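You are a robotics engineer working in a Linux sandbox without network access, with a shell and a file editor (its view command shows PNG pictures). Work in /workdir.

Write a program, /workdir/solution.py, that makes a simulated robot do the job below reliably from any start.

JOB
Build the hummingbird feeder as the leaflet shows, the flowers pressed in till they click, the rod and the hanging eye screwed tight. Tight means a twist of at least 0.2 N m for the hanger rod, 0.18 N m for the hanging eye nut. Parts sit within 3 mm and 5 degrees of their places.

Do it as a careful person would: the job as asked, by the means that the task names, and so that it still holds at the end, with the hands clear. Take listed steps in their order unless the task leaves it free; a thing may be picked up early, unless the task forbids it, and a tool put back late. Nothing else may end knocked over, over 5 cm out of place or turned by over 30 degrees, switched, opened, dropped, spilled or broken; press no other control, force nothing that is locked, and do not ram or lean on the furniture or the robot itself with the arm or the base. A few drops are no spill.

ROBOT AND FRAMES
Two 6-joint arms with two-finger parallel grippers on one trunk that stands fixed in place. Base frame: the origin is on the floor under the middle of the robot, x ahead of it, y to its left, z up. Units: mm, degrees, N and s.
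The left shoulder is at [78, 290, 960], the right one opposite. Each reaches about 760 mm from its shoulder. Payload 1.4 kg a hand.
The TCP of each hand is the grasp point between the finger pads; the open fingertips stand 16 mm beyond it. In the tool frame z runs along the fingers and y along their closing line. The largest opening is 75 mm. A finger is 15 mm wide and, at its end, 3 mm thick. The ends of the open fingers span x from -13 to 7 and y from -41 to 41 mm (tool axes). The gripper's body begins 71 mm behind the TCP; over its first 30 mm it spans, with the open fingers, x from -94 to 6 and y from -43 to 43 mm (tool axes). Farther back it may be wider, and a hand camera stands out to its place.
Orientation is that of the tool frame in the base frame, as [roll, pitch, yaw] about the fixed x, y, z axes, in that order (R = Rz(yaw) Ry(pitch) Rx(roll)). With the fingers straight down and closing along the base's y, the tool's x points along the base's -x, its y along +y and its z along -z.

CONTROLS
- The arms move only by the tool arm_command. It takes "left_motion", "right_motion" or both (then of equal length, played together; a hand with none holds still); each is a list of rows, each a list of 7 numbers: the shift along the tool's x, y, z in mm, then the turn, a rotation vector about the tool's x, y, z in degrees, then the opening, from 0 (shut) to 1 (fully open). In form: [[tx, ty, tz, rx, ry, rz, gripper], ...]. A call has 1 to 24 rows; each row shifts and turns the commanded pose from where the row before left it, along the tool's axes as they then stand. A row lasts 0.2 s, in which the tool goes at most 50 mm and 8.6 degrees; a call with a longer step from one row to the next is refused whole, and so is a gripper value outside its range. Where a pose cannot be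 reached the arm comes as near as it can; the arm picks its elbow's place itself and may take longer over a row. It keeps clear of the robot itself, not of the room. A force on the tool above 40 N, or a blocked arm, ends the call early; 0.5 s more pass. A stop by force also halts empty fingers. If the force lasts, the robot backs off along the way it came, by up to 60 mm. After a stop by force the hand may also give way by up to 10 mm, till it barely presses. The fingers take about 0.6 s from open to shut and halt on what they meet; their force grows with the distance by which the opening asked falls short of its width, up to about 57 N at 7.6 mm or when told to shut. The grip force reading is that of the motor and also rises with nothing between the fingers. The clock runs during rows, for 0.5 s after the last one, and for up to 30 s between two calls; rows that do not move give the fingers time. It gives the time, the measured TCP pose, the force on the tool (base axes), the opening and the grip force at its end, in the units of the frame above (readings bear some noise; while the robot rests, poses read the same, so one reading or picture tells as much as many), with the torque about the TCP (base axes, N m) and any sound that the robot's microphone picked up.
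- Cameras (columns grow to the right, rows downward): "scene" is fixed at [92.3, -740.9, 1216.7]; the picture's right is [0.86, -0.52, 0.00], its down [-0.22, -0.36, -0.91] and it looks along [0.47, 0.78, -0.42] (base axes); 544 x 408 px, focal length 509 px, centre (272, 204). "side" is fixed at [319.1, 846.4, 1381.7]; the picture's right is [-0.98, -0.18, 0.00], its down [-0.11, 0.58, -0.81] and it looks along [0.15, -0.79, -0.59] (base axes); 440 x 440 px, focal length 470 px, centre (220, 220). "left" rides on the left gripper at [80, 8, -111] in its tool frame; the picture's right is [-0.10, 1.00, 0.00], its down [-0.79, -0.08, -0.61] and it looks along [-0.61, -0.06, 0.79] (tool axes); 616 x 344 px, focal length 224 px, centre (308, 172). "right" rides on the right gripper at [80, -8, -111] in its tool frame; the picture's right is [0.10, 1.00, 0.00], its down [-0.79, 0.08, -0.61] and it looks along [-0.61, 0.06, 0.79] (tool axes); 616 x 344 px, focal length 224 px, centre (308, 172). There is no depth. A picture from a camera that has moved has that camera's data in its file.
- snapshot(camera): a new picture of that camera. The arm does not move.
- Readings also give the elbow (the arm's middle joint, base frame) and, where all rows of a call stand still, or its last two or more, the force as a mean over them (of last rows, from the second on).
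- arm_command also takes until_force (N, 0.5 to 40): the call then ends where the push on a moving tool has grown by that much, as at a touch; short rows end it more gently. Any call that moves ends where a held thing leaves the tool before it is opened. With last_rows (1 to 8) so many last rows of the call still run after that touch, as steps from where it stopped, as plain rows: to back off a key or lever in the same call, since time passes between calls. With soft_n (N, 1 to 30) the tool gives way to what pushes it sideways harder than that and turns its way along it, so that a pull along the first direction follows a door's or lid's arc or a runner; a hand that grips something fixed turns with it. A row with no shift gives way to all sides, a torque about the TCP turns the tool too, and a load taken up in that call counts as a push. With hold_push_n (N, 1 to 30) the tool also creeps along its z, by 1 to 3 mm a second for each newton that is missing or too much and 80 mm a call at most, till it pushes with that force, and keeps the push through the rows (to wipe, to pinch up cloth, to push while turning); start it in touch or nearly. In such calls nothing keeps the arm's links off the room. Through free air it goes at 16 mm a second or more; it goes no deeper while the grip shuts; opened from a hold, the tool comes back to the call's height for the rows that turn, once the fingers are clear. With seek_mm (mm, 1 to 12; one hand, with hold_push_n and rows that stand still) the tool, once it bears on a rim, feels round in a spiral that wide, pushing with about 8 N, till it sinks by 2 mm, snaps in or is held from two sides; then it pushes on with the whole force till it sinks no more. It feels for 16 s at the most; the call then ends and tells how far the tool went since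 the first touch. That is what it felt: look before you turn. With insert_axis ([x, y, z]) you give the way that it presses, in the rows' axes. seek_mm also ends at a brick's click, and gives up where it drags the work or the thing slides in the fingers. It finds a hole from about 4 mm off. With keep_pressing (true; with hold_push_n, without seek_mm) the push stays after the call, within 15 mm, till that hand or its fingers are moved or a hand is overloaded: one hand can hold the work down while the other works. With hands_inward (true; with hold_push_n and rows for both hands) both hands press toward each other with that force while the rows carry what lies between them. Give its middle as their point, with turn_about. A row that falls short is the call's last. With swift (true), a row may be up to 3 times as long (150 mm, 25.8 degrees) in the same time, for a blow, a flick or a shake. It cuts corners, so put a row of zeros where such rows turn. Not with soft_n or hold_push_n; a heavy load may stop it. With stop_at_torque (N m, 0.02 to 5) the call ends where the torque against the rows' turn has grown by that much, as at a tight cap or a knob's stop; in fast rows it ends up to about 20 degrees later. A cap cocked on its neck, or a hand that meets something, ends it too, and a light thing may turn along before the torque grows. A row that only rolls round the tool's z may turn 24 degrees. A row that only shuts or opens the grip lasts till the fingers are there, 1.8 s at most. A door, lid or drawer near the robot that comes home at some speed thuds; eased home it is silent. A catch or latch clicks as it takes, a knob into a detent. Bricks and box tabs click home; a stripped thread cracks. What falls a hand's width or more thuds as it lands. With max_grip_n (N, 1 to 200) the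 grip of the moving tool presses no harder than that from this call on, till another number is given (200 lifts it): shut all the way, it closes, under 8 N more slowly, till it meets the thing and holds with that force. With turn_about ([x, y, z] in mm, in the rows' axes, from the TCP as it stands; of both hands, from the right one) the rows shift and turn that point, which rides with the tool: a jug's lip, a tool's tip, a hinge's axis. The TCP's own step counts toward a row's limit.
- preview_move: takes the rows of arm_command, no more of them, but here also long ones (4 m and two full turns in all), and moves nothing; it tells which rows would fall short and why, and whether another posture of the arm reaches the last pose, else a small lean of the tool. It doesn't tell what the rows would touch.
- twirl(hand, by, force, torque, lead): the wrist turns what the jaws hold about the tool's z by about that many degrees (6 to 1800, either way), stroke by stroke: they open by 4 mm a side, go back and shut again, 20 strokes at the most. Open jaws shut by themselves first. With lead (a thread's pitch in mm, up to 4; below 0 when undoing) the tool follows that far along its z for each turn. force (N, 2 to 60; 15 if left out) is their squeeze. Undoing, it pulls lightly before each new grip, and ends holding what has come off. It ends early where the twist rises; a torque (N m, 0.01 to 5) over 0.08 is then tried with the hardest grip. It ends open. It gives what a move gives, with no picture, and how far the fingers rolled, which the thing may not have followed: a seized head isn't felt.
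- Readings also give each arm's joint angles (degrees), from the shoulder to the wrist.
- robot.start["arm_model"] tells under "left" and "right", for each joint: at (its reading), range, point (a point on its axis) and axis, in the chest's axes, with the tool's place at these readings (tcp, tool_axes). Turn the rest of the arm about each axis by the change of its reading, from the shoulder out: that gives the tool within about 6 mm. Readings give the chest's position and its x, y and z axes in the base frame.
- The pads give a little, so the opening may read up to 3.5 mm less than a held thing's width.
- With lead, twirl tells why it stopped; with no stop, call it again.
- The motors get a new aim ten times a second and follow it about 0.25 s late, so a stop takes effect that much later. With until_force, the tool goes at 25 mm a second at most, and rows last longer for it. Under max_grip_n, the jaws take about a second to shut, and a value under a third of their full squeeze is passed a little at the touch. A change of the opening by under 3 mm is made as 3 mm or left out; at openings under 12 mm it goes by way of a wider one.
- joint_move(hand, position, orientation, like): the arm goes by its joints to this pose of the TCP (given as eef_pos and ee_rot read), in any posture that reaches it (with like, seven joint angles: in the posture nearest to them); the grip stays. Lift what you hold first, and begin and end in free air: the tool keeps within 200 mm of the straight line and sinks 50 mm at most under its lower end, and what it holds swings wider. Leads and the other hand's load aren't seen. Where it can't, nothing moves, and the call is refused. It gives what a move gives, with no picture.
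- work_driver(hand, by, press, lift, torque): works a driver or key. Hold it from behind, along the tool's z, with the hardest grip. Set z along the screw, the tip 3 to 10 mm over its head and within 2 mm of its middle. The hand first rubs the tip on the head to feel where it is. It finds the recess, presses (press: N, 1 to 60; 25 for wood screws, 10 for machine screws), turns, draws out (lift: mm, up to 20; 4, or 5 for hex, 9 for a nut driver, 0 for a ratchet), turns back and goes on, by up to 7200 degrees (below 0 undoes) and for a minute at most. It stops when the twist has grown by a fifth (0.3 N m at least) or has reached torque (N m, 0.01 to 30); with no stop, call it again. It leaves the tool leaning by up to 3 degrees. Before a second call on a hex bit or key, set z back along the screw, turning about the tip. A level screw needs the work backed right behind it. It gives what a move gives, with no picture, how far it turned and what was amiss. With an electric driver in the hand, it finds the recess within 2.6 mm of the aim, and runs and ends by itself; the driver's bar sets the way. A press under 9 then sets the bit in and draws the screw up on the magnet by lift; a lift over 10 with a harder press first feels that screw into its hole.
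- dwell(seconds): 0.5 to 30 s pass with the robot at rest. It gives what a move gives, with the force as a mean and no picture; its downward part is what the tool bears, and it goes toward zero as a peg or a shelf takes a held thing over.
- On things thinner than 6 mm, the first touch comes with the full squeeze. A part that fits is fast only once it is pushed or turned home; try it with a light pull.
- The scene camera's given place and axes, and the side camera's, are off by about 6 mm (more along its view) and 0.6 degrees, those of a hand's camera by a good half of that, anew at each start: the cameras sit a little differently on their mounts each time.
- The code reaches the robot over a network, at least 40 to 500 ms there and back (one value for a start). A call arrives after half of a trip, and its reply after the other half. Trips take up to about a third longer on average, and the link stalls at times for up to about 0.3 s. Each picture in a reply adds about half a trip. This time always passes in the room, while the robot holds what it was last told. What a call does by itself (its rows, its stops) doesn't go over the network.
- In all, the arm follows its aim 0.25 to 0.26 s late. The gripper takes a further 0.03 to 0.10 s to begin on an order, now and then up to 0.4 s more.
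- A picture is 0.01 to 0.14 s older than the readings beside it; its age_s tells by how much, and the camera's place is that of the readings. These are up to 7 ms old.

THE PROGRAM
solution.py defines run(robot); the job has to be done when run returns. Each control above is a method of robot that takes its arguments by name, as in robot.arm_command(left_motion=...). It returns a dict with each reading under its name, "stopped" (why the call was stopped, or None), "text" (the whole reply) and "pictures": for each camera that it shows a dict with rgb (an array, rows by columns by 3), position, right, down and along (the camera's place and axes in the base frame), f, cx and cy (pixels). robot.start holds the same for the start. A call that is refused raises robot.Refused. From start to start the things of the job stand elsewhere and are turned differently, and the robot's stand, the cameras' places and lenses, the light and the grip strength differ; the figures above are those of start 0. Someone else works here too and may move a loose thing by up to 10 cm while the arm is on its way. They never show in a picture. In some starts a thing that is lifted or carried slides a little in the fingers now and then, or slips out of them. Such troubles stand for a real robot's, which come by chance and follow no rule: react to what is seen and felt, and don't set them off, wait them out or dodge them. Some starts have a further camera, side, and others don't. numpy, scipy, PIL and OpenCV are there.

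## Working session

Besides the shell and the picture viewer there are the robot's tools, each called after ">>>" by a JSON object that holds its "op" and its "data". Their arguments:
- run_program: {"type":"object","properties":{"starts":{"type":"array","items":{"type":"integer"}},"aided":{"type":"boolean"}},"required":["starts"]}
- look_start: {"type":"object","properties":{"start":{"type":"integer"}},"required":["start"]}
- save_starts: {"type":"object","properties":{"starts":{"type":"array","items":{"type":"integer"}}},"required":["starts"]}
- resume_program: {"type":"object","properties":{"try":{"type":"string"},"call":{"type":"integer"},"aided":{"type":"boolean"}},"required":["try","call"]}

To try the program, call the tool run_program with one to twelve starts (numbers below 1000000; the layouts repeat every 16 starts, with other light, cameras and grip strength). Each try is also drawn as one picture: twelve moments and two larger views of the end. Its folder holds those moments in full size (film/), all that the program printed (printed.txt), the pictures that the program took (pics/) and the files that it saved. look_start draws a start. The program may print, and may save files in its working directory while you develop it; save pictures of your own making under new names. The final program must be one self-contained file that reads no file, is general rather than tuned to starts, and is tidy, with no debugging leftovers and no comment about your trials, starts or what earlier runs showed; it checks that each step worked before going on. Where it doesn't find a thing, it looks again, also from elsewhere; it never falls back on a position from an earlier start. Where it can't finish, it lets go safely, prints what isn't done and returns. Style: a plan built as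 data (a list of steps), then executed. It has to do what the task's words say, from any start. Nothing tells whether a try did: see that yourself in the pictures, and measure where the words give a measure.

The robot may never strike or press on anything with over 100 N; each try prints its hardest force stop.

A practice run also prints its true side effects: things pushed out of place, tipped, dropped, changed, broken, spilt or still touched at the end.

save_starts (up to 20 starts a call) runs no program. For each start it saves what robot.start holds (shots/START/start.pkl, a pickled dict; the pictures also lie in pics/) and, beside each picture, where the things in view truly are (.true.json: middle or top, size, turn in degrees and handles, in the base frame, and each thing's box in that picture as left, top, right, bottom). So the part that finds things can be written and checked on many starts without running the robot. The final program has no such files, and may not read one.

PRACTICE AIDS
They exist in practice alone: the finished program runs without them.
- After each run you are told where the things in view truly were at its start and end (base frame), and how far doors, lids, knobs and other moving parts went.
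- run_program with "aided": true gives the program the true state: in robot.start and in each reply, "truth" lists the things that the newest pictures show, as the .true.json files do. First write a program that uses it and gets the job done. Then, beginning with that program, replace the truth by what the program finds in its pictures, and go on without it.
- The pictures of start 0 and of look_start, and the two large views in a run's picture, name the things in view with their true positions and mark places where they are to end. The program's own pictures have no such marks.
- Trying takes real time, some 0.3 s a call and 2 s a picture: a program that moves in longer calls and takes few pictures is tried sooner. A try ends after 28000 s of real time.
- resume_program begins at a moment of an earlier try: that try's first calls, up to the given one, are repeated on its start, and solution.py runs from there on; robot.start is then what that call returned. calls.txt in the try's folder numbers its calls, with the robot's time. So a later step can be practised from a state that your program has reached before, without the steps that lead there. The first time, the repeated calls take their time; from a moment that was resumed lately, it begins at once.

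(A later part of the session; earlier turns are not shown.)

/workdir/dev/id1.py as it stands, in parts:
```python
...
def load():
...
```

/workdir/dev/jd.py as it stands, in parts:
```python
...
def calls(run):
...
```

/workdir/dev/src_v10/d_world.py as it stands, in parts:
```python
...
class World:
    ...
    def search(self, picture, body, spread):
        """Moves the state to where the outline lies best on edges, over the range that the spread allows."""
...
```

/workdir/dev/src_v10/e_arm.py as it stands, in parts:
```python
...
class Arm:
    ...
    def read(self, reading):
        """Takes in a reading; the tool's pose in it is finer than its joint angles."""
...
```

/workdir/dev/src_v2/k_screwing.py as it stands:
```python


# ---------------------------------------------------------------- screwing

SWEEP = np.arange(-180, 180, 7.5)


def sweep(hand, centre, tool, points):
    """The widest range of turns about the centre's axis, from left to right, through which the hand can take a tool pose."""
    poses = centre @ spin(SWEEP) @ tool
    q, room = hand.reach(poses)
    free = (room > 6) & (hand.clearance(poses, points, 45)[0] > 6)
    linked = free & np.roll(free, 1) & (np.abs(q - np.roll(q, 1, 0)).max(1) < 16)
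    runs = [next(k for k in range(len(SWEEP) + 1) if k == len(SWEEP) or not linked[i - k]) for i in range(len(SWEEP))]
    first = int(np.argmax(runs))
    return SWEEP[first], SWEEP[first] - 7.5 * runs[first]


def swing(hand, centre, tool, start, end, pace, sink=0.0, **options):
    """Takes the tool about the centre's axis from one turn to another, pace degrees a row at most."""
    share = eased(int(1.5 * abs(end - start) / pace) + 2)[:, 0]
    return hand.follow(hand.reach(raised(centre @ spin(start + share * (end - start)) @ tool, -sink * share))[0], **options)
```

>>> {"op": "run_program", "data": {"starts": [443,444,442,445,446,447,448,449,450,451,452,453]}}

```text
start 443: the program ran to its end; ended at 897 s after 496 calls; force stops 0; side effects: feeder flower3 on the floor; picture: runs/027_start443/film.png
truly, at the start (base frame, mm): nectar basin middle [491.0, 180.0, 778.0], turned -99.0 degrees; feeder cover middle [441.0, 445.0, 758.0], turned -79.0 degrees; perch ring middle [602.0, -55.0, 752.0], turned -57.0 degrees; feeder rain roof middle [611.0, 397.0, 766.0], turned -89.0 degrees; ant moat cup middle [433.0, -67.0, 758.0], turned -6.0 degrees; hanger rod middle [511.0, -244.0, 813.0], turned -89.0 degrees; hanging eye nut middle [396.0, -260.0, 756.0], turned -9.0 degrees; flower port middle [611.0, 180.0, 756.0], turned 119.0 degrees; flower port middle [382.0, 229.0, 756.0], turned 1.0 degrees; flower port middle [616.0, 280.0, 756.0], turned -161.0 degrees; flower port middle [357.0, -43.0, 744.0], turned -159.0 degrees; feeder parts board middle [535.0, 146.0, 744.0], turned -89.0 degrees
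truly, at the end (base frame, mm): nectar basin middle [492.0, 186.0, 778.0], turned -98.0 degrees; feeder cover middle [492.0, 186.0, 787.0], turned -116.0 degrees; perch ring middle [493.0, 186.0, 791.0], turned -26.0 degrees; feeder rain roof middle [611.0, 397.0, 766.0], turned -89.0 degrees; ant moat cup middle [433.0, -67.0, 758.0], turned -6.0 degrees; hanger rod middle [511.0, -244.0, 813.0], turned -89.0 degrees; hanging eye nut middle [396.0, -260.0, 756.0], turned -9.0 degrees; flower port middle [611.0, 180.0, 756.0], turned 119.0 degrees; flower port middle [453.0, 205.0, 786.0], turned 17.0 degrees; flower port middle [616.0, 280.0, 756.0], turned -161.0 degrees; flower port middle [631.0, 66.0, 8.0], turned -151.0 degrees
Could not press in flower 2: the left arm does not reach.
Could not press in flower 2: the flower does not go in.
Could not press in flower 2: the flower is not where it was.
Could not press in flower 2: the fingers missed the flower.
Could not press in flower 2: the flower is not where it was.
Could not press in flower 2: the flower is not where it was.
Could not press in flower 2: the fingers missed the flower.
Could not press in flower 2: the flower is nowhere to be seen.
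Not done: press in flower 2; press in flower 3; press in flower 4; start the hanger rod on its thread; screw the hanger rod tight; slide the rain roof onto the rod; slide the ant moat onto the rod; start the hanging eye on its thread; screw the hanging eye tight.

start 444: the program ran to its end; ended at 1062 s after 624 calls; force stops 0; side effects: none; picture: runs/027_start444/film.png
truly, at the start (base frame, mm): nectar basin middle [474.0, 179.0, 778.0], turned -91.0 degrees; feeder cover middle [451.0, 480.0, 758.0], turned -81.0 degrees; perch ring middle [459.0, -70.0, 752.0], turned -103.0 degrees; feeder rain roof middle [720.0, 426.0, 765.0], turned -141.0 degrees; ant moat cup middle [620.0, 33.0, 758.0], turned 75.0 degrees; hanger rod middle [496.0, -211.0, 813.0], turned -91.0 degrees; hanging eye nut middle [483.0, 85.0, 756.0], turned -169.0 degrees; flower port middle [590.0, 224.0, 756.0], turned 154.0 degrees; flower port middle [360.0, 202.0, 747.0], turned 113.0 degrees; flower port middle [640.0, 295.0, 756.0], turned 102.0 degrees; flower port middle [518.0, 358.0, 756.0], turned 121.0 degrees
truly, at the end (base frame, mm): nectar basin middle [436.0, 456.0, 778.0], turned -137.0 degrees; feeder cover middle [437.0, 456.0, 787.0], turned -173.0 degrees; perch ring middle [437.0, 456.0, 791.0], turned -173.0 degrees; feeder rain roof middle [436.0, 457.0, 881.0], turned 156.0 degrees; ant moat cup middle [436.0, 456.0, 917.0], turned 73.0 degrees; hanger rod middle [436.0, 456.0, 870.0], turned -115.0 degrees; hanging eye nut middle [436.0, 456.0, 950.0], turned -92.0 degrees; flower port middle [442.0, 413.0, 786.0], turned 97.0 degrees; flower port middle [431.0, 500.0, 786.0], turned 82.0 degrees; flower port middle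 [393.0, 451.0, 786.0], turned 72.0 degrees; flower port middle [480.0, 462.0, 786.0], turned 21.0 degrees; feeder parts board middle [534.0, 178.0, 744.0], turned -91.0 degrees
truly, parts that move: meter cupboard door turns from 0 (shut) to 105 (open) degrees: 0 at the start, 0 to 0 on the way, 0 at the end
The feeder is built. Last twists: rod 0.34 N m, hanging eye 0.36 N m.

start 442: the program ran to its end; ended at 903 s after 496 calls; force stops 0; side effects: none; picture: runs/027_start442/film.png
truly, at the start (base frame, mm): nectar basin middle [479.0, 215.0, 778.0], turned -90.0 degrees; feeder cover middle [451.0, 528.0, 758.0], turned 69.0 degrees; perch ring middle [448.0, -46.0, 752.0], turned 179.0 degrees; feeder rain roof middle [659.0, 358.0, 766.0], turned 66.0 degrees; ant moat cup middle [628.0, 161.0, 758.0], turned -164.0 degrees; hanger rod middle [511.0, -175.0, 813.0], turned -90.0 degrees; hanging eye nut middle [568.0, -218.0, 747.0], turned -177.0 degrees; flower port middle [578.0, 530.0, 756.0], turned 76.0 degrees; flower port middle [378.0, 234.0, 756.0], turned -21.0 degrees; flower port middle [524.0, 394.0, 756.0], turned 33.0 degrees; flower port middle [585.0, 60.0, 756.0], turned -177.0 degrees
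truly, at the end (base frame, mm): nectar basin middle [492.0, 219.0, 778.0], turned 157.0 degrees; feeder cover middle [492.0, 219.0, 787.0], turned -80.0 degrees; perch ring middle [492.0, 219.0, 791.0], turned 99.0 degrees; feeder rain roof middle [492.0, 218.0, 881.0], turned 48.0 degrees; ant moat cup middle [628.0, 161.0, 758.0], turned -164.0 degrees; hanger rod middle [492.0, 219.0, 870.0], turned -178.0 degrees; hanging eye nut middle [568.0, -218.0, 747.0], turned -177.0 degrees; flower port middle [535.0, 226.0, 786.0], turned -145.0 degrees; flower port middle [485.0, 262.0, 786.0], turned -124.0 degrees; flower port middle [499.0, 176.0, 786.0], turned -67.0 degrees; flower port middle [449.0, 212.0, 786.0], turned 69.0 degrees; feeder parts board middle [539.0, 216.0, 744.0], turned -90.0 degrees
Could not slide the ant moat onto the rod: no hand gets the cup to its seat.
Could not slide the ant moat onto the rod: no hand gets the cup to its seat.
Could not slide the ant moat onto the rod: no hand gets the cup to its seat.
Could not slide the ant moat onto the rod: no hand gets the cup to its seat.
Could not slide the ant moat onto the rod: no hand gets the cup to its seat.
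Could not slide the ant moat onto the rod: no hand gets the cup to its seat.
Could not slide the ant moat onto the rod: no hand gets the cup to its seat.
Could not slide the ant moat onto the rod: no hand gets the cup to its seat.
Not done: slide the ant moat onto the rod; start the hanging eye on its thread; screw the hanging eye tight.

start 445: the program ran to its end; ended at 946 s after 585 calls; force stops 0; side effects: none; picture: runs/027_start445/film.png
truly, at the start (base frame, mm): nectar basin middle [499.0, 85.0, 778.0], turned -89.0 degrees; feeder cover middle [409.0, 343.0, 758.0], turned -83.0 degrees; perch ring middle [456.0, -216.0, 752.0], turned -102.0 degrees; feeder rain roof middle [659.0, 268.0, 766.0], turned 164.0 degrees; ant moat cup middle [401.0, -76.0, 758.0], turned -90.0 degrees; hanger rod middle [496.0, -356.0, 813.0], turned -90.0 degrees; hanging eye nut middle [453.0, -347.0, 756.0], turned -1.0 degrees; flower port middle [634.0, 75.0, 756.0], turned 44.0 degrees; flower port middle [395.0, 15.0, 756.0], turned 145.0 degrees; flower port middle [541.0, -71.0, 756.0], turned -128.0 degrees; flower port middle [481.0, -84.0, 756.0], turned 87.0 degrees; feeder parts board middle [526.0, 34.0, 744.0], turned -90.0 degrees
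truly, at the end (base frame, mm): nectar basin middle [417.0, 356.0, 778.0], turned -134.0 degrees; feeder cover middle [418.0, 356.0, 787.0], turned -145.0 degrees; perch ring middle [418.0, 356.0, 791.0], turned -55.0 degrees; feeder rain roof middle [417.0, 356.0, 881.0], turned 150.0 degrees; ant moat cup middle [418.0, 356.0, 917.0], turned -74.0 degrees; hanger rod middle [417.0, 356.0, 870.0], turned -87.0 degrees; hanging eye nut middle [417.0, 356.0, 950.0], turned -165.0 degrees; flower port middle [454.0, 381.0, 786.0], turned -31.0 degrees; flower port middle [392.0, 392.0, 786.0], turned 157.0 degrees; flower port middle [382.0, 330.0, 786.0], turned 157.0 degrees; flower port middle [443.0, 320.0, 786.0], turned 79.0 degrees
truly, parts that move: meter cupboard door turns from 0 (shut) to 105 (open) degrees: 0 at the start, 0 to 0 on the way, 0 at the end
The feeder is built. Last twists: rod 0.35 N m, hanging eye 0.34 N m.

start 446: the program ran to its end; ended at 1188 s after 694 calls; force stops 0; side effects: none; picture: runs/027_start446/film.png
truly, at the start (base frame, mm): nectar basin middle [468.0, -18.0, 778.0], turned -69.0 degrees; feeder cover middle [448.0, 320.0, 758.0], turned -80.0 degrees; perch ring middle [468.0, -230.0, 752.0], turned -102.0 degrees; feeder rain roof middle [694.0, 240.0, 766.0], turned 9.0 degrees; ant moat cup middle [609.0, -23.0, 758.0], turned 145.0 degrees; hanger rod middle [508.0, -370.0, 813.0], turned -90.0 degrees; hanging eye nut middle [449.0, -412.0, 747.0], turned -178.0 degrees; flower port middle [605.0, 84.0, 756.0], turned 96.0 degrees; flower port middle [377.0, 181.0, 756.0], turned -153.0 degrees; flower port middle [511.0, 206.0, 756.0], turned -111.0 degrees; flower port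 middle [662.0, 106.0, 756.0], turned -127.0 degrees; feeder parts board middle [538.0, 20.0, 744.0], turned -90.0 degrees
truly, at the end (base frame, mm): nectar basin middle [431.0, 322.0, 778.0], turned -97.0 degrees; feeder cover middle [431.0, 322.0, 787.0], turned -164.0 degrees; perch ring middle [432.0, 322.0, 791.0], turned -164.0 degrees; feeder rain roof middle [430.0, 322.0, 881.0], turned -37.0 degrees; ant moat cup middle [431.0, 323.0, 917.0], turned -172.0 degrees; hanger rod middle [431.0, 322.0, 870.0], turned -90.0 degrees; hanging eye nut middle [431.0, 322.0, 950.0], turned -163.0 degrees; flower port middle [474.0, 335.0, 786.0], turned -44.0 degrees; flower port middle [444.0, 280.0, 786.0], turned 152.0 degrees; flower port middle [419.0, 365.0, 786.0], turned 150.0 degrees; flower port middle [389.0, 310.0, 786.0], turned -41.0 degrees
truly, parts that move: meter cupboard door turns from 0 (shut) to 105 (open) degrees: 0 at the start, 0 to 0 on the way, 0 at the end
Could not press in flower 3: the flower is not where it was.
The feeder is built. Last twists: rod 0.35 N m, hanging eye 0.31 N m.

start 447: the program ran to its end; ended at 1190 s after 729 calls; force stops 0; side effects: none; picture: runs/027_start447/film.png
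truly, at the start (base frame, mm): nectar basin middle [518.0, 234.0, 778.0], turned 3.0 degrees; feeder cover middle [438.0, 505.0, 758.0], turned -78.0 degrees; perch ring middle [493.0, -49.0, 752.0], turned 1.0 degrees; feeder rain roof middle [681.0, 466.0, 766.0], turned 40.0 degrees; ant moat cup middle [500.0, 91.0, 758.0], turned -167.0 degrees; hanger rod middle [518.0, -183.0, 813.0], turned -88.0 degrees; hanging eye nut middle [354.0, -94.0, 743.0], turned -70.0 degrees; flower port middle [415.0, 194.0, 756.0], turned -19.0 degrees; flower port middle [631.0, 161.0, 756.0], turned -6.0 degrees; flower port middle [656.0, 333.0, 756.0], turned 177.0 degrees; flower port middle [585.0, 90.0, 756.0], turned -78.0 degrees; feeder parts board middle [537.0, 207.0, 744.0], turned -88.0 degrees
truly, at the end (base frame, mm): nectar basin middle [456.0, 503.0, 778.0], turned -59.0 degrees; feeder cover middle [457.0, 503.0, 787.0], turned 177.0 degrees; perch ring middle [457.0, 503.0, 791.0], turned -93.0 degrees; feeder rain roof middle [457.0, 503.0, 881.0], turned -25.0 degrees; ant moat cup middle [457.0, 504.0, 917.0], turned 172.0 degrees; hanger rod middle [456.0, 503.0, 870.0], turned -110.0 degrees; hanging eye nut middle [456.0, 503.0, 950.0], turned 46.0 degrees; flower port middle [413.0, 506.0, 786.0], turned 88.0 degrees; flower port middle [501.0, 501.0, 786.0], turned -92.0 degrees; flower port middle [454.0, 459.0, 786.0], turned 88.0 degrees; flower port middle [459.0, 547.0, 786.0], turned -109.0 degrees; feeder parts board middle [537.0, 207.0, 744.0], turned -88.0 degrees
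truly, parts that move: meter cupboard door turns from 0 (shut) to 105 (open) degrees: 0 at the start, 0 to 0 on the way, 0 at the end
Could not press in flower 1: the flower slipped out.
Could not press in flower 3: the flower is not where it was.
The feeder is built. Last twists: rod 0.37 N m, hanging eye 0.39 N m.

start 448: the program ran to its end; ended at 1035 s after 614 calls; force stops 0; side effects: none; picture: runs/027_start448/film.png
truly, at the start (base frame, mm): nectar basin middle [568.0, 35.0, 778.0], turned 52.0 degrees; feeder cover middle [452.0, 370.0, 758.0], turned -79.0 degrees; perch ring middle [481.0, -180.0, 752.0], turned -101.0 degrees; feeder rain roof middle [623.0, 322.0, 766.0], turned -89.0 degrees; ant moat cup middle [431.0, 82.0, 758.0], turned -99.0 degrees; hanger rod middle [523.0, -319.0, 813.0], turned -89.0 degrees; hanging eye nut middle [393.0, -324.0, 756.0], turned 82.0 degrees; flower port middle [397.0, 155.0, 756.0], turned 115.0 degrees; flower port middle [393.0, -7.0, 756.0], turned -157.0 degrees; flower port middle [358.0, 48.0, 747.0], turned -88.0 degrees; flower port middle [652.0, 209.0, 756.0], turned -156.0 degrees; feeder parts board middle [547.0, 71.0, 744.0], turned -89.0 degrees
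truly, at the end (base frame, mm): nectar basin middle [427.0, 376.0, 778.0], turned 12.0 degrees; feeder cover middle [428.0, 376.0, 787.0], turned -145.0 degrees; perch ring middle [428.0, 376.0, 791.0], turned -144.0 degrees; feeder rain roof middle [427.0, 376.0, 881.0], turned -135.0 degrees; ant moat cup middle [427.0, 376.0, 917.0], turned -100.0 degrees; hanger rod middle [427.0, 376.0, 870.0], turned -115.0 degrees; hanging eye nut middle [427.0, 376.0, 950.0], turned 71.0 degrees; flower port middle [402.0, 412.0, 786.0], turned 67.0 degrees; flower port middle [392.0, 351.0, 786.0], turned 172.0 degrees; flower port middle [453.0, 341.0, 786.0], turned -98.0 degrees; flower port middle [463.0, 402.0, 786.0], turned 75.0 degrees
truly, parts that move: meter cupboard door turns from 0 (shut) to 105 (open) degrees: 0 at the start, 0 to 0 on the way, 0 at the end
Could not press in flower 1: the flower is not where it was.
The feeder is built. Last twists: rod 0.40 N m, hanging eye 0.35 N m.

start 449: the program ran to its end; ended at 1018 s after 600 calls; force stops 0; side effects: none; picture: runs/027_start449/film.png
truly, at the start (base frame, mm): nectar basin middle [437.0, 224.0, 778.0], turned -90.0 degrees; feeder cover middle [409.0, 525.0, 758.0], turned -80.0 degrees; perch ring middle [412.0, 40.0, 752.0], turned 97.0 degrees; feeder rain roof middle [625.0, 478.0, 766.0], turned 94.0 degrees; ant moat cup middle [595.0, 78.0, 758.0], turned -19.0 degrees; hanger rod middle [465.0, -166.0, 813.0], turned -90.0 degrees; hanging eye nut middle [533.0, -198.0, 756.0], turned -107.0 degrees; flower port middle [600.0, 199.0, 756.0], turned 43.0 degrees; flower port middle [312.0, 304.0, 747.0], turned -179.0 degrees; flower port middle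 [552.0, 320.0, 756.0], turned 24.0 degrees; flower port middle [639.0, 263.0, 756.0], turned 163.0 degrees; feeder parts board middle [497.0, 224.0, 744.0], turned -90.0 degrees
truly, at the end (base frame, mm): nectar basin middle [427.0, 226.0, 778.0], turned -123.0 degrees; feeder cover middle [427.0, 226.0, 787.0], turned -154.0 degrees; perch ring middle [428.0, 227.0, 791.0], turned 116.0 degrees; feeder rain roof middle [427.0, 226.0, 881.0], turned 44.0 degrees; ant moat cup middle [427.0, 226.0, 917.0], turned -55.0 degrees; hanger rod middle [427.0, 226.0, 870.0], turned -102.0 degrees; hanging eye nut middle [427.0, 226.0, 950.0], turned 143.0 degrees; flower port middle [388.0, 207.0, 786.0], turned 27.0 degrees; flower port middle [407.0, 266.0, 786.0], turned 146.0 degrees; flower port middle [446.0, 187.0, 786.0], turned -63.0 degrees; flower port middle [466.0, 246.0, 786.0], turned 146.0 degrees; feeder parts board middle [498.0, 224.0, 744.0], turned -90.0 degrees
truly, parts that move: meter cupboard door turns from 0 (shut) to 105 (open) degrees: 0 at the start, 0 to 0 on the way, 0 at the end
Could not start the hanging eye on its thread: the left arm does not reach.
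The feeder is built. Last twists: rod 0.34 N m, hanging eye 0.35 N m.

start 450: the program ran to its end; ended at 1089 s after 670 calls; force stops 0; side effects: none; picture: runs/027_start450/film.png
truly, at the start (base frame, mm): nectar basin middle [476.0, 197.0, 778.0], turned -156.0 degrees; feeder cover middle [450.0, 481.0, 758.0], turned -79.0 degrees; perch ring middle [559.0, -58.0, 752.0], turned -170.0 degrees; feeder rain roof middle [620.0, 433.0, 766.0], turned -89.0 degrees; ant moat cup middle [406.0, 5.0, 758.0], turned 55.0 degrees; hanger rod middle [517.0, -208.0, 813.0], turned -89.0 degrees; hanging eye nut middle [398.0, -214.0, 756.0], turned -170.0 degrees; flower port middle [354.0, 240.0, 747.0], turned -33.0 degrees; flower port middle [357.0, 145.0, 747.0], turned 89.0 degrees; flower port middle [646.0, 307.0, 756.0], turned -170.0 degrees; flower port middle [600.0, 190.0, 756.0], turned 50.0 degrees; feeder parts board middle [543.0, 182.0, 744.0], turned -89.0 degrees
truly, at the end (base frame, mm): nectar basin middle [459.0, 120.0, 778.0], turned 124.0 degrees; feeder cover middle [460.0, 120.0, 787.0], turned 155.0 degrees; perch ring middle [460.0, 120.0, 791.0], turned 155.0 degrees; feeder rain roof middle [459.0, 119.0, 881.0], turned -153.0 degrees; ant moat cup middle [460.0, 120.0, 917.0], turned 21.0 degrees; hanger rod middle [459.0, 120.0, 870.0], turned -161.0 degrees; hanging eye nut middle [459.0, 120.0, 950.0], turned -49.0 degrees; flower port middle [479.0, 160.0, 786.0], turned -144.0 degrees; flower port middle [500.0, 101.0, 786.0], turned 34.0 degrees; flower port middle [420.0, 139.0, 786.0], turned 39.0 degrees; flower port middle [441.0, 80.0, 786.0], turned -67.0 degrees
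truly, parts that move: meter cupboard door turns from 0 (shut) to 105 (open) degrees: 0 at the start, 0 to 0 on the way, 0 at the end
Could not press in flower 3: the flower does not click.
The feeder is built. Last twists: rod 0.39 N m, hanging eye 0.32 N m.

start 451: the program ran to its end; ended at 1033 s after 599 calls; force stops 0; side effects: none; picture: runs/027_start451/film.png
truly, at the start (base frame, mm): nectar basin middle [475.0, 63.0, 778.0], turned 177.0 degrees; feeder cover middle [448.0, 320.0, 758.0], turned -80.0 degrees; perch ring middle [468.0, -230.0, 752.0], turned -102.0 degrees; feeder rain roof middle [657.0, 137.0, 766.0], turned 72.0 degrees; ant moat cup middle [621.0, -136.0, 758.0], turned 76.0 degrees; hanger rod middle [508.0, -370.0, 813.0], turned -90.0 degrees; hanging eye nut middle [375.0, -401.0, 756.0], turned 124.0 degrees; flower port middle [355.0, 175.0, 743.0], turned -131.0 degrees; flower port middle [380.0, -62.0, 756.0], turned 59.0 degrees; flower port middle [468.0, 200.0, 756.0], turned -90.0 degrees; flower port middle [675.0, 1.0, 756.0], turned -12.0 degrees; feeder parts board middle [538.0, 20.0, 744.0], turned -90.0 degrees
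truly, at the end (base frame, mm): nectar basin middle [423.0, 324.0, 778.0], turned 160.0 degrees; feeder cover middle [423.0, 324.0, 787.0], turned -140.0 degrees; perch ring middle [422.0, 324.0, 791.0], turned -50.0 degrees; feeder rain roof middle [422.0, 323.0, 881.0], turned 50.0 degrees; ant moat cup middle [422.0, 324.0, 917.0], turned 112.0 degrees; hanger rod middle [423.0, 324.0, 870.0], turned -82.0 degrees; hanging eye nut middle [423.0, 324.0, 950.0], turned 144.0 degrees; flower port middle [456.0, 352.0, 786.0], turned -97.0 degrees; flower port middle [451.0, 290.0, 786.0], turned 116.0 degrees; flower port middle [394.0, 358.0, 786.0], turned -80.0 degrees; flower port middle [389.0, 296.0, 786.0], turned -62.0 degrees
The feeder is built. Last twists: rod 0.38 N m, hanging eye 0.33 N m.

start 452: the program ran to its end; ended at 1022 s after 600 calls; force stops 0; side effects: none; picture: runs/027_start452/film.png
truly, at the start (base frame, mm): nectar basin middle [478.0, 170.0, 778.0], turned -90.0 degrees; feeder cover middle [448.0, 470.0, 758.0], turned -80.0 degrees; perch ring middle [430.0, -46.0, 752.0], turned -19.0 degrees; feeder rain roof middle [660.0, 364.0, 766.0], turned 128.0 degrees; ant moat cup middle [620.0, 45.0, 758.0], turned 103.0 degrees; hanger rod middle [508.0, -220.0, 813.0], turned -90.0 degrees; hanging eye nut middle [536.0, -270.0, 747.0], turned 136.0 degrees; flower port middle [635.0, 189.0, 756.0], turned 5.0 degrees; flower port middle [358.0, 98.0, 747.0], turned 104.0 degrees; flower port middle [377.0, 278.0, 756.0], turned -4.0 degrees; flower port middle [468.0, 290.0, 756.0], turned -90.0 degrees
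truly, at the end (base frame, mm): nectar basin middle [464.0, 174.0, 778.0], turned -138.0 degrees; feeder cover middle [464.0, 174.0, 787.0], turned -168.0 degrees; perch ring middle [464.0, 174.0, 791.0], turned -78.0 degrees; feeder rain roof middle [464.0, 173.0, 881.0], turned 78.0 degrees; ant moat cup middle [464.0, 173.0, 917.0], turned 75.0 degrees; hanger rod middle [464.0, 174.0, 870.0], turned -117.0 degrees; hanging eye nut middle [464.0, 174.0, 956.0], turned -5.0 degrees; flower port middle [473.0, 131.0, 786.0], turned -64.0 degrees; flower port middle [507.0, 182.0, 786.0], turned 129.0 degrees; flower port middle [455.0, 217.0, 786.0], turned -48.0 degrees; flower port middle [421.0, 165.0, 786.0], turned -168.0 degrees; feeder parts board middle [538.0, 170.0, 744.0], turned -90.0 degrees
Could not start the hanging eye on its thread: the nut slipped out.
Could not start the hanging eye on its thread: the nut slipped out.
Could not start the hanging eye on its thread: the nut is not where it was.
Could not start the hanging eye on its thread: the nut is not where it was.
Could not start the hanging eye on its thread: the nut is not where it was.
Could not start the hanging eye on its thread: the nut is not where it was.
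Could not start the hanging eye on its thread: the nut is not where it was.
Could not start the hanging eye on its thread: the nut is not where it was.
Not done: start the hanging eye on its thread; screw the hanging eye tight.

start 453: the program ran to its end; ended at 956 s after 592 calls; force stops 0; side effects: none; picture: runs/027_start453/film.png
truly, at the start (base frame, mm): nectar basin middle [428.0, 220.0, 778.0], turned -90.0 degrees; feeder cover middle [360.0, 494.0, 758.0], turned 52.0 degrees; perch ring middle [533.0, -19.0, 752.0], turned 32.0 degrees; feeder rain roof middle [568.0, 470.0, 766.0], turned -90.0 degrees; ant moat cup middle [312.0, 81.0, 757.0], turned 31.0 degrees; hanger rod middle [458.0, -170.0, 813.0], turned -90.0 degrees; hanging eye nut middle [554.0, -168.0, 756.0], turned 161.0 degrees; flower port middle [328.0, 219.0, 756.0], turned 157.0 degrees; flower port middle [612.0, 219.0, 756.0], turned 77.0 degrees; flower port middle [541.0, 320.0, 756.0], turned 27.0 degrees; flower port middle [332.0, 316.0, 756.0], turned 68.0 degrees; feeder parts board middle [488.0, 220.0, 744.0], turned -90.0 degrees
truly, at the end (base frame, mm): nectar basin middle [448.0, 230.0, 778.0], turned 1.0 degrees; feeder cover middle [448.0, 230.0, 787.0], turned 99.0 degrees; perch ring middle [448.0, 230.0, 791.0], turned -171.0 degrees; feeder rain roof middle [448.0, 230.0, 881.0], turned -141.0 degrees; ant moat cup middle [449.0, 230.0, 917.0], turned 109.0 degrees; hanger rod middle [448.0, 230.0, 870.0], turned 24.0 degrees; hanging eye nut middle [448.0, 230.0, 950.0], turned 103.0 degrees; flower port middle [441.0, 273.0, 786.0], turned -127.0 degrees; flower port middle [404.0, 223.0, 786.0], turned 138.0 degrees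; flower port middle [491.0, 237.0, 786.0], turned 69.0 degrees; flower port middle [455.0, 187.0, 786.0], turned 113.0 degrees; feeder parts board middle [488.0, 220.0, 744.0], turned -90.0 degrees
truly, parts that move: meter cupboard door turns from 0 (shut) to 105 (open) degrees: 0 at the start, 0 to 0 on the way, 0 at the end
The feeder is built. Last twists: rod 0.51 N m, hanging eye 0.33 N m.
```

```bash
cd /workdir/runs; python3 - <<'E'
import glob,os,time,collections
R=collections.defaultdict(list)
for d in sorted(glob.glob('0[12]*_start*')):
    try:
        L=open(d+'/calls.txt').read().split('\n'); t=[l for l in L if l.strip()][-1].split()[1]
        ms=[os.path.getmtime(f) for f in glob.glob(d+'/*')+glob.glob(d+'/pics/*')[:400]]
        R[d[:3]].append((float(t),min(ms),max(ms)))
    except Exception as e: pass
f=lambda x:time.strftime('%d %H:%M',time.gmtime(x))
for k,v in R.items(): print(k,len(v),'sim',int(min(x[0] for x in v)),int(max(x[0] for x in v)),f(min(x[1] for x in v)),f(min(x[2] for x in v)),f(max(x[2] for x in v)))
for d in sorted(glob.glob('027_*')): print(d,f(os.path.getmtime(d+'/calls.txt')),open(d+'/calls.txt').read().split('\n')[-2])
E
sed -n 1,95p ../dev/src/k_screwing.py; python3 - <<E
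import json,glob,re,numpy as np
for s,sl in ((452,slice(-42,None)),(442,slice(4,50))):
  fs=sorted(glob.glob(f'027_start{s}/pics/*.json'),key=lambda f:int(re.search(r'/(\d+)_',f[12:])[1]))
  o=[]
  for f in fs[sl]:
    d=json.load(open(f)); p=np.array(d['position']); a=np.array(d['along']); dn=np.array(d['down']); v=a-0.42*dn; t=(750-p[2])/v[2]
    o.append(f.split('/')[-1][:5]+' z%d '%p[2]+str((p+t*v).round()[:2].astype(int)))
  print(s,'; '.join(o))
E
```

```text
010 12 sim 22 34 01 00:00 28 10:56 28 10:58
011 8 sim 24 32 01 00:00 28 11:00 28 11:01
012 2 sim 39 44 01 00:00 28 11:26 28 11:26
013 2 sim 227 402 01 00:00 28 11:50 28 12:12
014 6 sim 27 579 01 00:00 28 12:25 28 13:26
015 12 sim 200 1101 01 00:00 28 15:16 28 16:51
016 12 sim 640 1356 01 00:00 28 18:58 28 19:59
017 1 sim 149 149 01 00:00 28 21:08 28 21:08
018 12 sim 933 1398 01 00:00 28 23:15 28 23:59
019 12 sim 969 1447 01 00:00 29 01:58 29 03:03
020 12 sim 968 1321 01 00:00 29 05:48 29 06:19
021 12 sim 292 973 01 00:00 29 07:58 29 09:06
022 12 sim 828 1242 01 00:00 29 11:00 29 12:10
023 4 sim 261 362 01 00:00 29 12:54 29 13:03
024 12 sim 322 1329 01 00:00 29 13:29 29 15:01
025 2 sim 4 43 01 00:00 29 15:06 29 15:07
026 12 sim 669 1334 01 00:00 29 16:53 29 18:26
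027 12 sim 896 1189 01 00:00 29 20:09 29 20:51
027_start442 01 00:00 496 903.1 s arm_command
027_start443 01 00:00 496 896.8 s arm_command
027_start444 01 00:00 624 1062.2 s arm_command
027_start445 01 00:00 585 946.4 s arm_command
027_start446 01 00:00 694 1187.6 s arm_command
027_start447 01 00:00 729 1189.6 s arm_command
027_start448 01 00:00 614 1034.8 s arm_command
027_start449 01 00:00 600 1018.4 s arm_command
027_start450 01 00:00 670 1088.5 s arm_command
027_start451 01 00:00 599 1032.8 s arm_command
027_start452 01 00:00 600 1022.1 s arm_command
027_start453 01 00:00 592 955.8 s arm_command


# ---------------------------------------------------------------- screwing

PITCH = 1.2
SWEEP = np.arange(-180, 180, 7.5)
KNOBS = {'rod': Hold(78, 23.4, 60, 4, 57), 'nut': Hold(8, 26, 1.5, 6, 57)}

# The twist that counts as tight, with a margin for the joints' friction, and the push that keeps the basin from turning under it.
TIGHT = {'rod': 0.33, 'nut': 0.30}
FIRM = {'rod': 27.0, 'nut': 24.0}

# A hand holds a part with this tool pose, in the frame of the screw's axis, and turns it from start to end.
Stroke = namedtuple('Stroke', 'hand tool start end place')


def sweep(hand, axis, tool, points, width):
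    """For each turn in SWEEP, how far the hand can take the tool pose clockwise about the axis from there."""
    poses = axis @ spin(SWEEP) @ tool
    q, room = hand.reach(poses)
    free = (room > 5) & (hand.clearance(poses, points, width)[0] > 2)
    linked = free & np.roll(free, 1) & (np.abs(q - np.roll(q, 1, 0)).max(1) < 16)
    return 7.5 * np.array([next(k for k in range(len(SWEEP)) if k == 30 or not linked[i - k]) for i in range(len(SWEEP))])


def swing(hand, axis, tool, start, end, pace, push=0.0):
    """Takes the tool about the axis from one turn to another, pace degrees a row at most; if asked, pushing down meanwhile."""
    turns = start + np.r_[0, eased(int(1.5 * abs(end - start) / pace) + 2)[:, 0]] * (end - start)
    if not hand.follow(hand.reach(axis @ spin(turns) @ tool)[0], free=not push, push=push):
        raise Trouble('the %s arm was stopped in its stroke' % hand.side)


def bear_down(hand, *pushes):
    hand.queue([hand.slack + hand.lead_for(hand.q, push) for push in pushes])


class Builder(Fitter):
    """Screws the threaded parts on. Pushing down on them keeps the basin from turning along."""

    def __init__(self, robot):
        super().__init__(robot)
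        self.twists = {name: [0.0] for name in THREADED}

    @property
    def faults(self):
        """What may end a step early: a trouble, a refused call, or sums that cannot be done with what was seen."""
        return Trouble, self.robot.Refused, ValueError, ArithmeticError, cv2.error

    def axis(self, part):
        """An upright frame on the screw's axis, at the foot of the part."""
        height = KNOBS[part.kind].height
        return frame(put(part.pose, height * UP) - height * UP)

    def pull(self, hand, mount):
        """Lifts the held part a little, and lowers it again if its thread has caught. Returns whether it has."""
        pose, before = hand.pose, mount.height
        hand.rise(15, speed=40, free=False)
        self.basin.loosen([2, 2, 4, 1, 1, 4])
        self.measure(hand, mount.part)
        rose, hangs = hand.pose[2, 3] - pose[2, 3], self.basin.place[2] - self.world.board
        caught = hangs > 4 or mount.height < min(before + 4.5, mount.seat.mouth + 2)
        self.trace('pull', 'before', before, 'after', mount.height, 'rose', rose, 'hangs', hangs, caught, true=mount.part.kind)
        if caught:
            hand.line(raised(pose, -1 - max(0, hangs - rose)), speed=40, free=False)
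            self.basin.put_at(raised(self.basin.local, -max(0, hangs)))
            self.basin.loosen([2, 2, 4, 1, 1, 4])
        self.basin.level = False
        return caught

    def start_thread(self, hand, mount):
        """Gives the held part its first turn. Returns whether it then withstands a light pull."""
        axis = frame(mount.pose(mount.height)[:3, 3])
        tool = inv(axis) @ hand.pose
        span = sweep(hand, axis, tool, hand.obstacles(), hand.width)[len(SWEEP) // 2]
        bear_down(hand, 2, 4)
        swing(hand, axis, tool, 0, -span, 14, push=4.0)
        hand.send([hand.slack] * 2)
        self.jostle(mount.part)
        self.measure(hand, mount.part)
        return self.pull(hand, mount)

    def stands_on_thread(self, mount):
        return mount.part.parent is self.basin and (self.check_seat(mount) or mount.part.sure and mount.tilt < 10)

    def screw_on(self, name):
        """Starts a threaded part on its thread, unless an earlier attempt has left it there."""
        mount = Mount(self.parts[name])
        if not self.stands_on_thread(mount):
            hand, mount = self.fetch(mount.part, [mount])
            self.insert(hand, mount, self.start_thread)
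            self.let_go(hand, self.basin)
            if not self.stands_on_thread(mount):
                raise Trouble('the %s does not stay on its thread' % name)
        self.fasten(mount)

452 547_l z1066 [526 168]; 548_r z918 [600 478]; 551_l z1066 [516 175]; 552_r z918 [598 476]; 559_l z1001 [510 187]; 561_l z977 [306 488]; 563_l z974 [350  32]; 565_l z1108 [359 358]; 567_l z979 [326 687]; 570_l z954 [317 127]; 572_l z1064 [537 280]; 574_r z981 [269  -3]; 576_r z980 [310 -36]; 578_r z1114 [ 339 -276]; 580_r z977 [ 334 -351]; 582_l z975 [314 -13]; 585_l z929 [449 247]; 586_l z929 [449 247]; 593_l z1001 [527 131]; 595_l z921 [455 254]; 597_l z951 [347 228]; 599_l z974 [223 -18]; 601_l z1108 [356 356]; 603_l z959 [322 506]; 606_l z947 [297 473]; 607_l z947 [297 473]; 613_l z1003 [524 158]; 615_l z971 [309 502]; 617_l z947 [298 473]; 618_l z947 [298 473]; 624_l z1002 [526 144]; 626_l z973 [313 503]; 628_l z948 [297 453]; 629_l z948 [297 453]; 636_l z997 [499 124]; 638_l z971 [313 479]; 640_l z889 [283 478]; 641_l z889 [283 477]; 647_l z1001 [502 175]; 649_l z978 [316 516]; 651_l z936 [309 471]; 652_l z936 [309 471]
442 002_l z1109 [347 371]; 005_l z1063 [501 312]; 008_r z1112 [ 351 -266]; 011_r z1071 [ 548 -170]; 013_l z999 [477 220]; 016_l z962 [450 524]; 018_l z926 [416 515]; 021_l z895 [409 514]; 028_l z903 [413 516]; 032_l z957 [458 226]; 033_r z941 [535 319]; 036_l z945 [463 224]; 037_r z941 [535 319]; 039_l z945 [463 226]; 040_r z941 [535 319]; 043_l z932 [445 231]; 044_r z941 [534 319]; 050_l z967 [458 228]; 051_r z941 [533 319]; 056_l z965 [382 237]; 059_l z913 [344 238]; 061_l z880 [335 235]; 068_l z893 [348 237]; 070_l z894 [390 501]; 078_r z956 [455 -25]; 082_l z900 [415 -26]; 085_l z872 [410 -25]; 092_l z884 [419 -25]; 096_l z934 [461 225]; 097_r z934 [482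 319]; 099_l z916 [457 218]; 100_r z935 [482 320]; 102_l z914 [456 220]; 103_r z935 [483 321]; 106_l z905 [445 219]; 107_r z935 [483 322]; 111_l z934 [451 221]; 113_r z935 [484 324]; 115_l z965 [414 511]; 117_l z942 [381 494]; 120_l z909 [377 491]; 124_l z921 [379 492]; 128_l z948 [395 192]; 129_r z922 [463 286]; 131_l z937 [399 189]; 132_r z923 [463 286]
```

View /workdir/runs/027_start452/film.png

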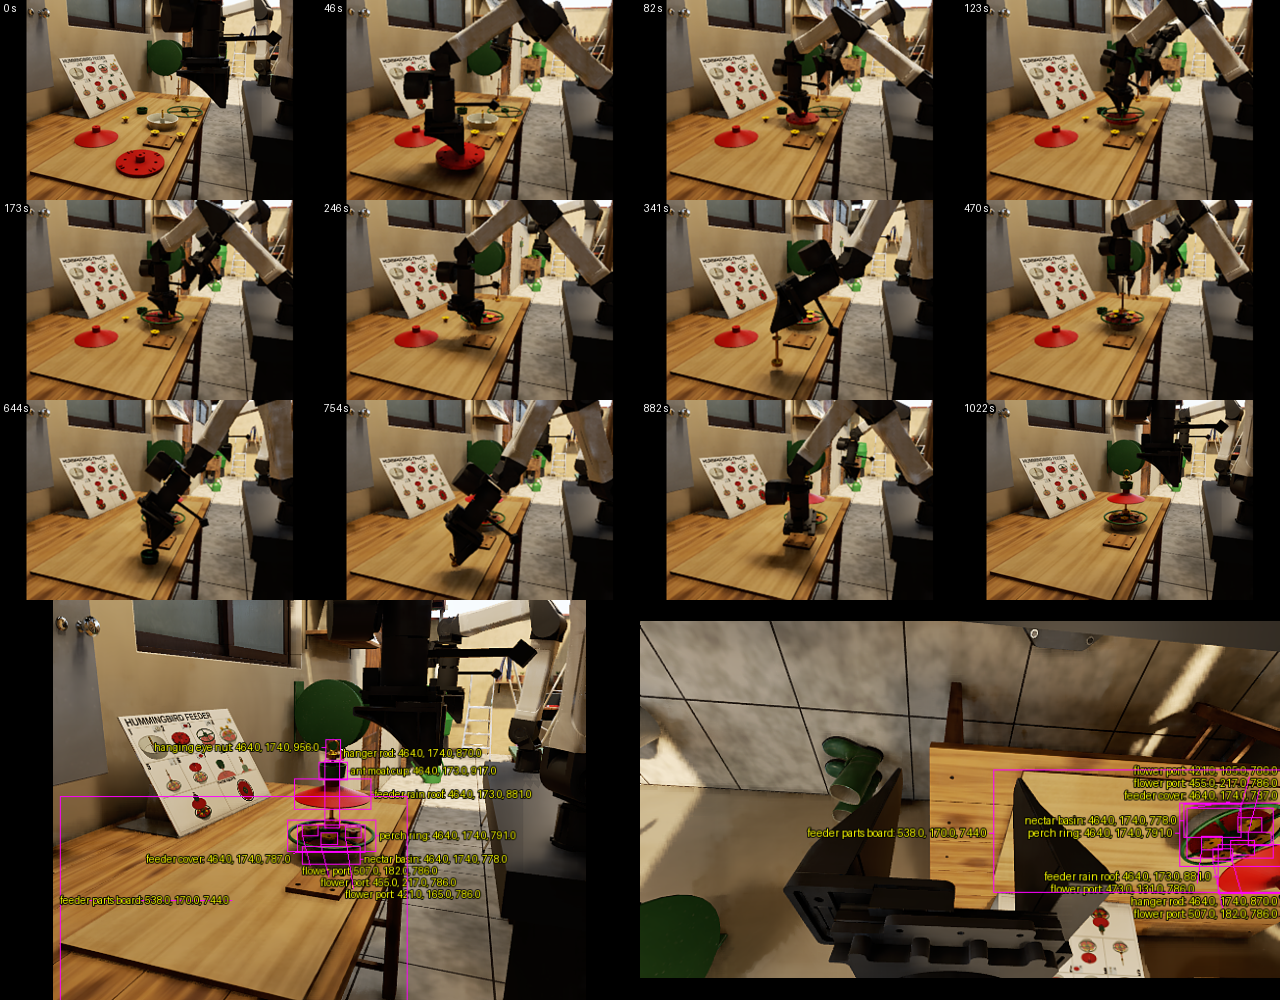

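```bash
cd /workdir; ls; cmp solution.py dev/solution_v10.py && echo same; wc solution.py; ls dev/src; nproc; uptime
```

```text
dev
pics
runs
shots
solution.py
start0
same
  2455  15837 126537 solution.py
a_geometry.py
b_shapes.py
c_pictures.py
d_world.py
e_arm.py
f_finding.py
g_hand.py
h_grasps.py
i_looking.py
j_fitting.py
k_screwing.py
l_plan.py
2
 20:53:48 up 13:39,  0 users,  load average: 0.39, 0.28, 0.15
```

```bash
cd /workdir/runs; ls -d * | tr '\n' ' ' | cut -c1-1500; echo; for r in $(ls -d * | tail -8); do echo "== $r"; ls -ld --time-style=full-iso $r | cut -d' ' -f6-8; ls $r | head -30 | tr '\n' ' '; echo; done
```

```text
003_start0 004_start0 004_start16 005_start1 005_start10 005_start11 005_start12 005_start15 005_start2 005_start3 005_start5 005_start6 005_start7 006_start0 007_start0 007_start1 007_start2 007_start3 007_start4 007_start5 008_start1 008_start3 009_start1 009_start4 010_start100 010_start101 010_start102 010_start103 010_start104 010_start105 010_start106 010_start107 010_start108 010_start109 010_start110 010_start111 011_start112 011_start113 011_start114 011_start115 011_start119 011_start123 011_start127 011_start131 012_start3 012_start4 013_start3 013_start4 014_start1 014_start14 014_start3 014_start4 014_start6 014_start7 015_start0 015_start1 015_start11 015_start12 015_start15 015_start2 015_start3 015_start4 015_start5 015_start6 015_start7 015_start9 016_start0 016_start1 016_start11 016_start12 016_start15 016_start2 016_start3 016_start4 016_start5 016_start6 016_start7 016_start9 017_start5 018_start32 018_start34 018_start35 018_start38 018_start39 018_start40 018_start42 018_start43 018_start44 018_start45 018_start46 018_start47 019_start48 019_start49 019_start51 019_start52 019_start53 019_start54 019_start56 019_start57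 019_start58 019_start60 019_start61 019_start62 020_start64 020_start65 020_start66 020_start67 020_start69 020_start70 020_start71 020_start73 020_start75 020_start77 020_start78 020_start79 021_start200 021_start201 021_start202 021_start203 021_start204 021_start205 021_start206 021_start207 021_start208 021_start209 021_start210 021_

== 027_start446
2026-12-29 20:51:33.106632206 +0000
calls.txt film film.png pics printed.txt solution.py 
== 027_start447
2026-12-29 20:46:01.930647079 +0000
calls.txt film film.png pics printed.txt solution.py 
== 027_start448
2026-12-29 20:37:27.282670191 +0000
calls.txt film film.png pics printed.txt solution.py 
== 027_start449
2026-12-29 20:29:13.454692369 +0000
calls.txt film film.png pics printed.txt solution.py 
== 027_start450
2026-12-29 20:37:41.714669543 +0000
calls.txt film film.png pics printed.txt solution.py 
== 027_start451
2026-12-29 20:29:00.314692959 +0000
calls.txt film film.png pics printed.txt solution.py 
== 027_start452
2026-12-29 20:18:05.382722371 +0000
calls.txt film film.png pics printed.txt solution.py 
== 027_start453
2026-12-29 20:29:33.430691472 +0000
calls.txt film film.png pics printed.txt solution.py 
```

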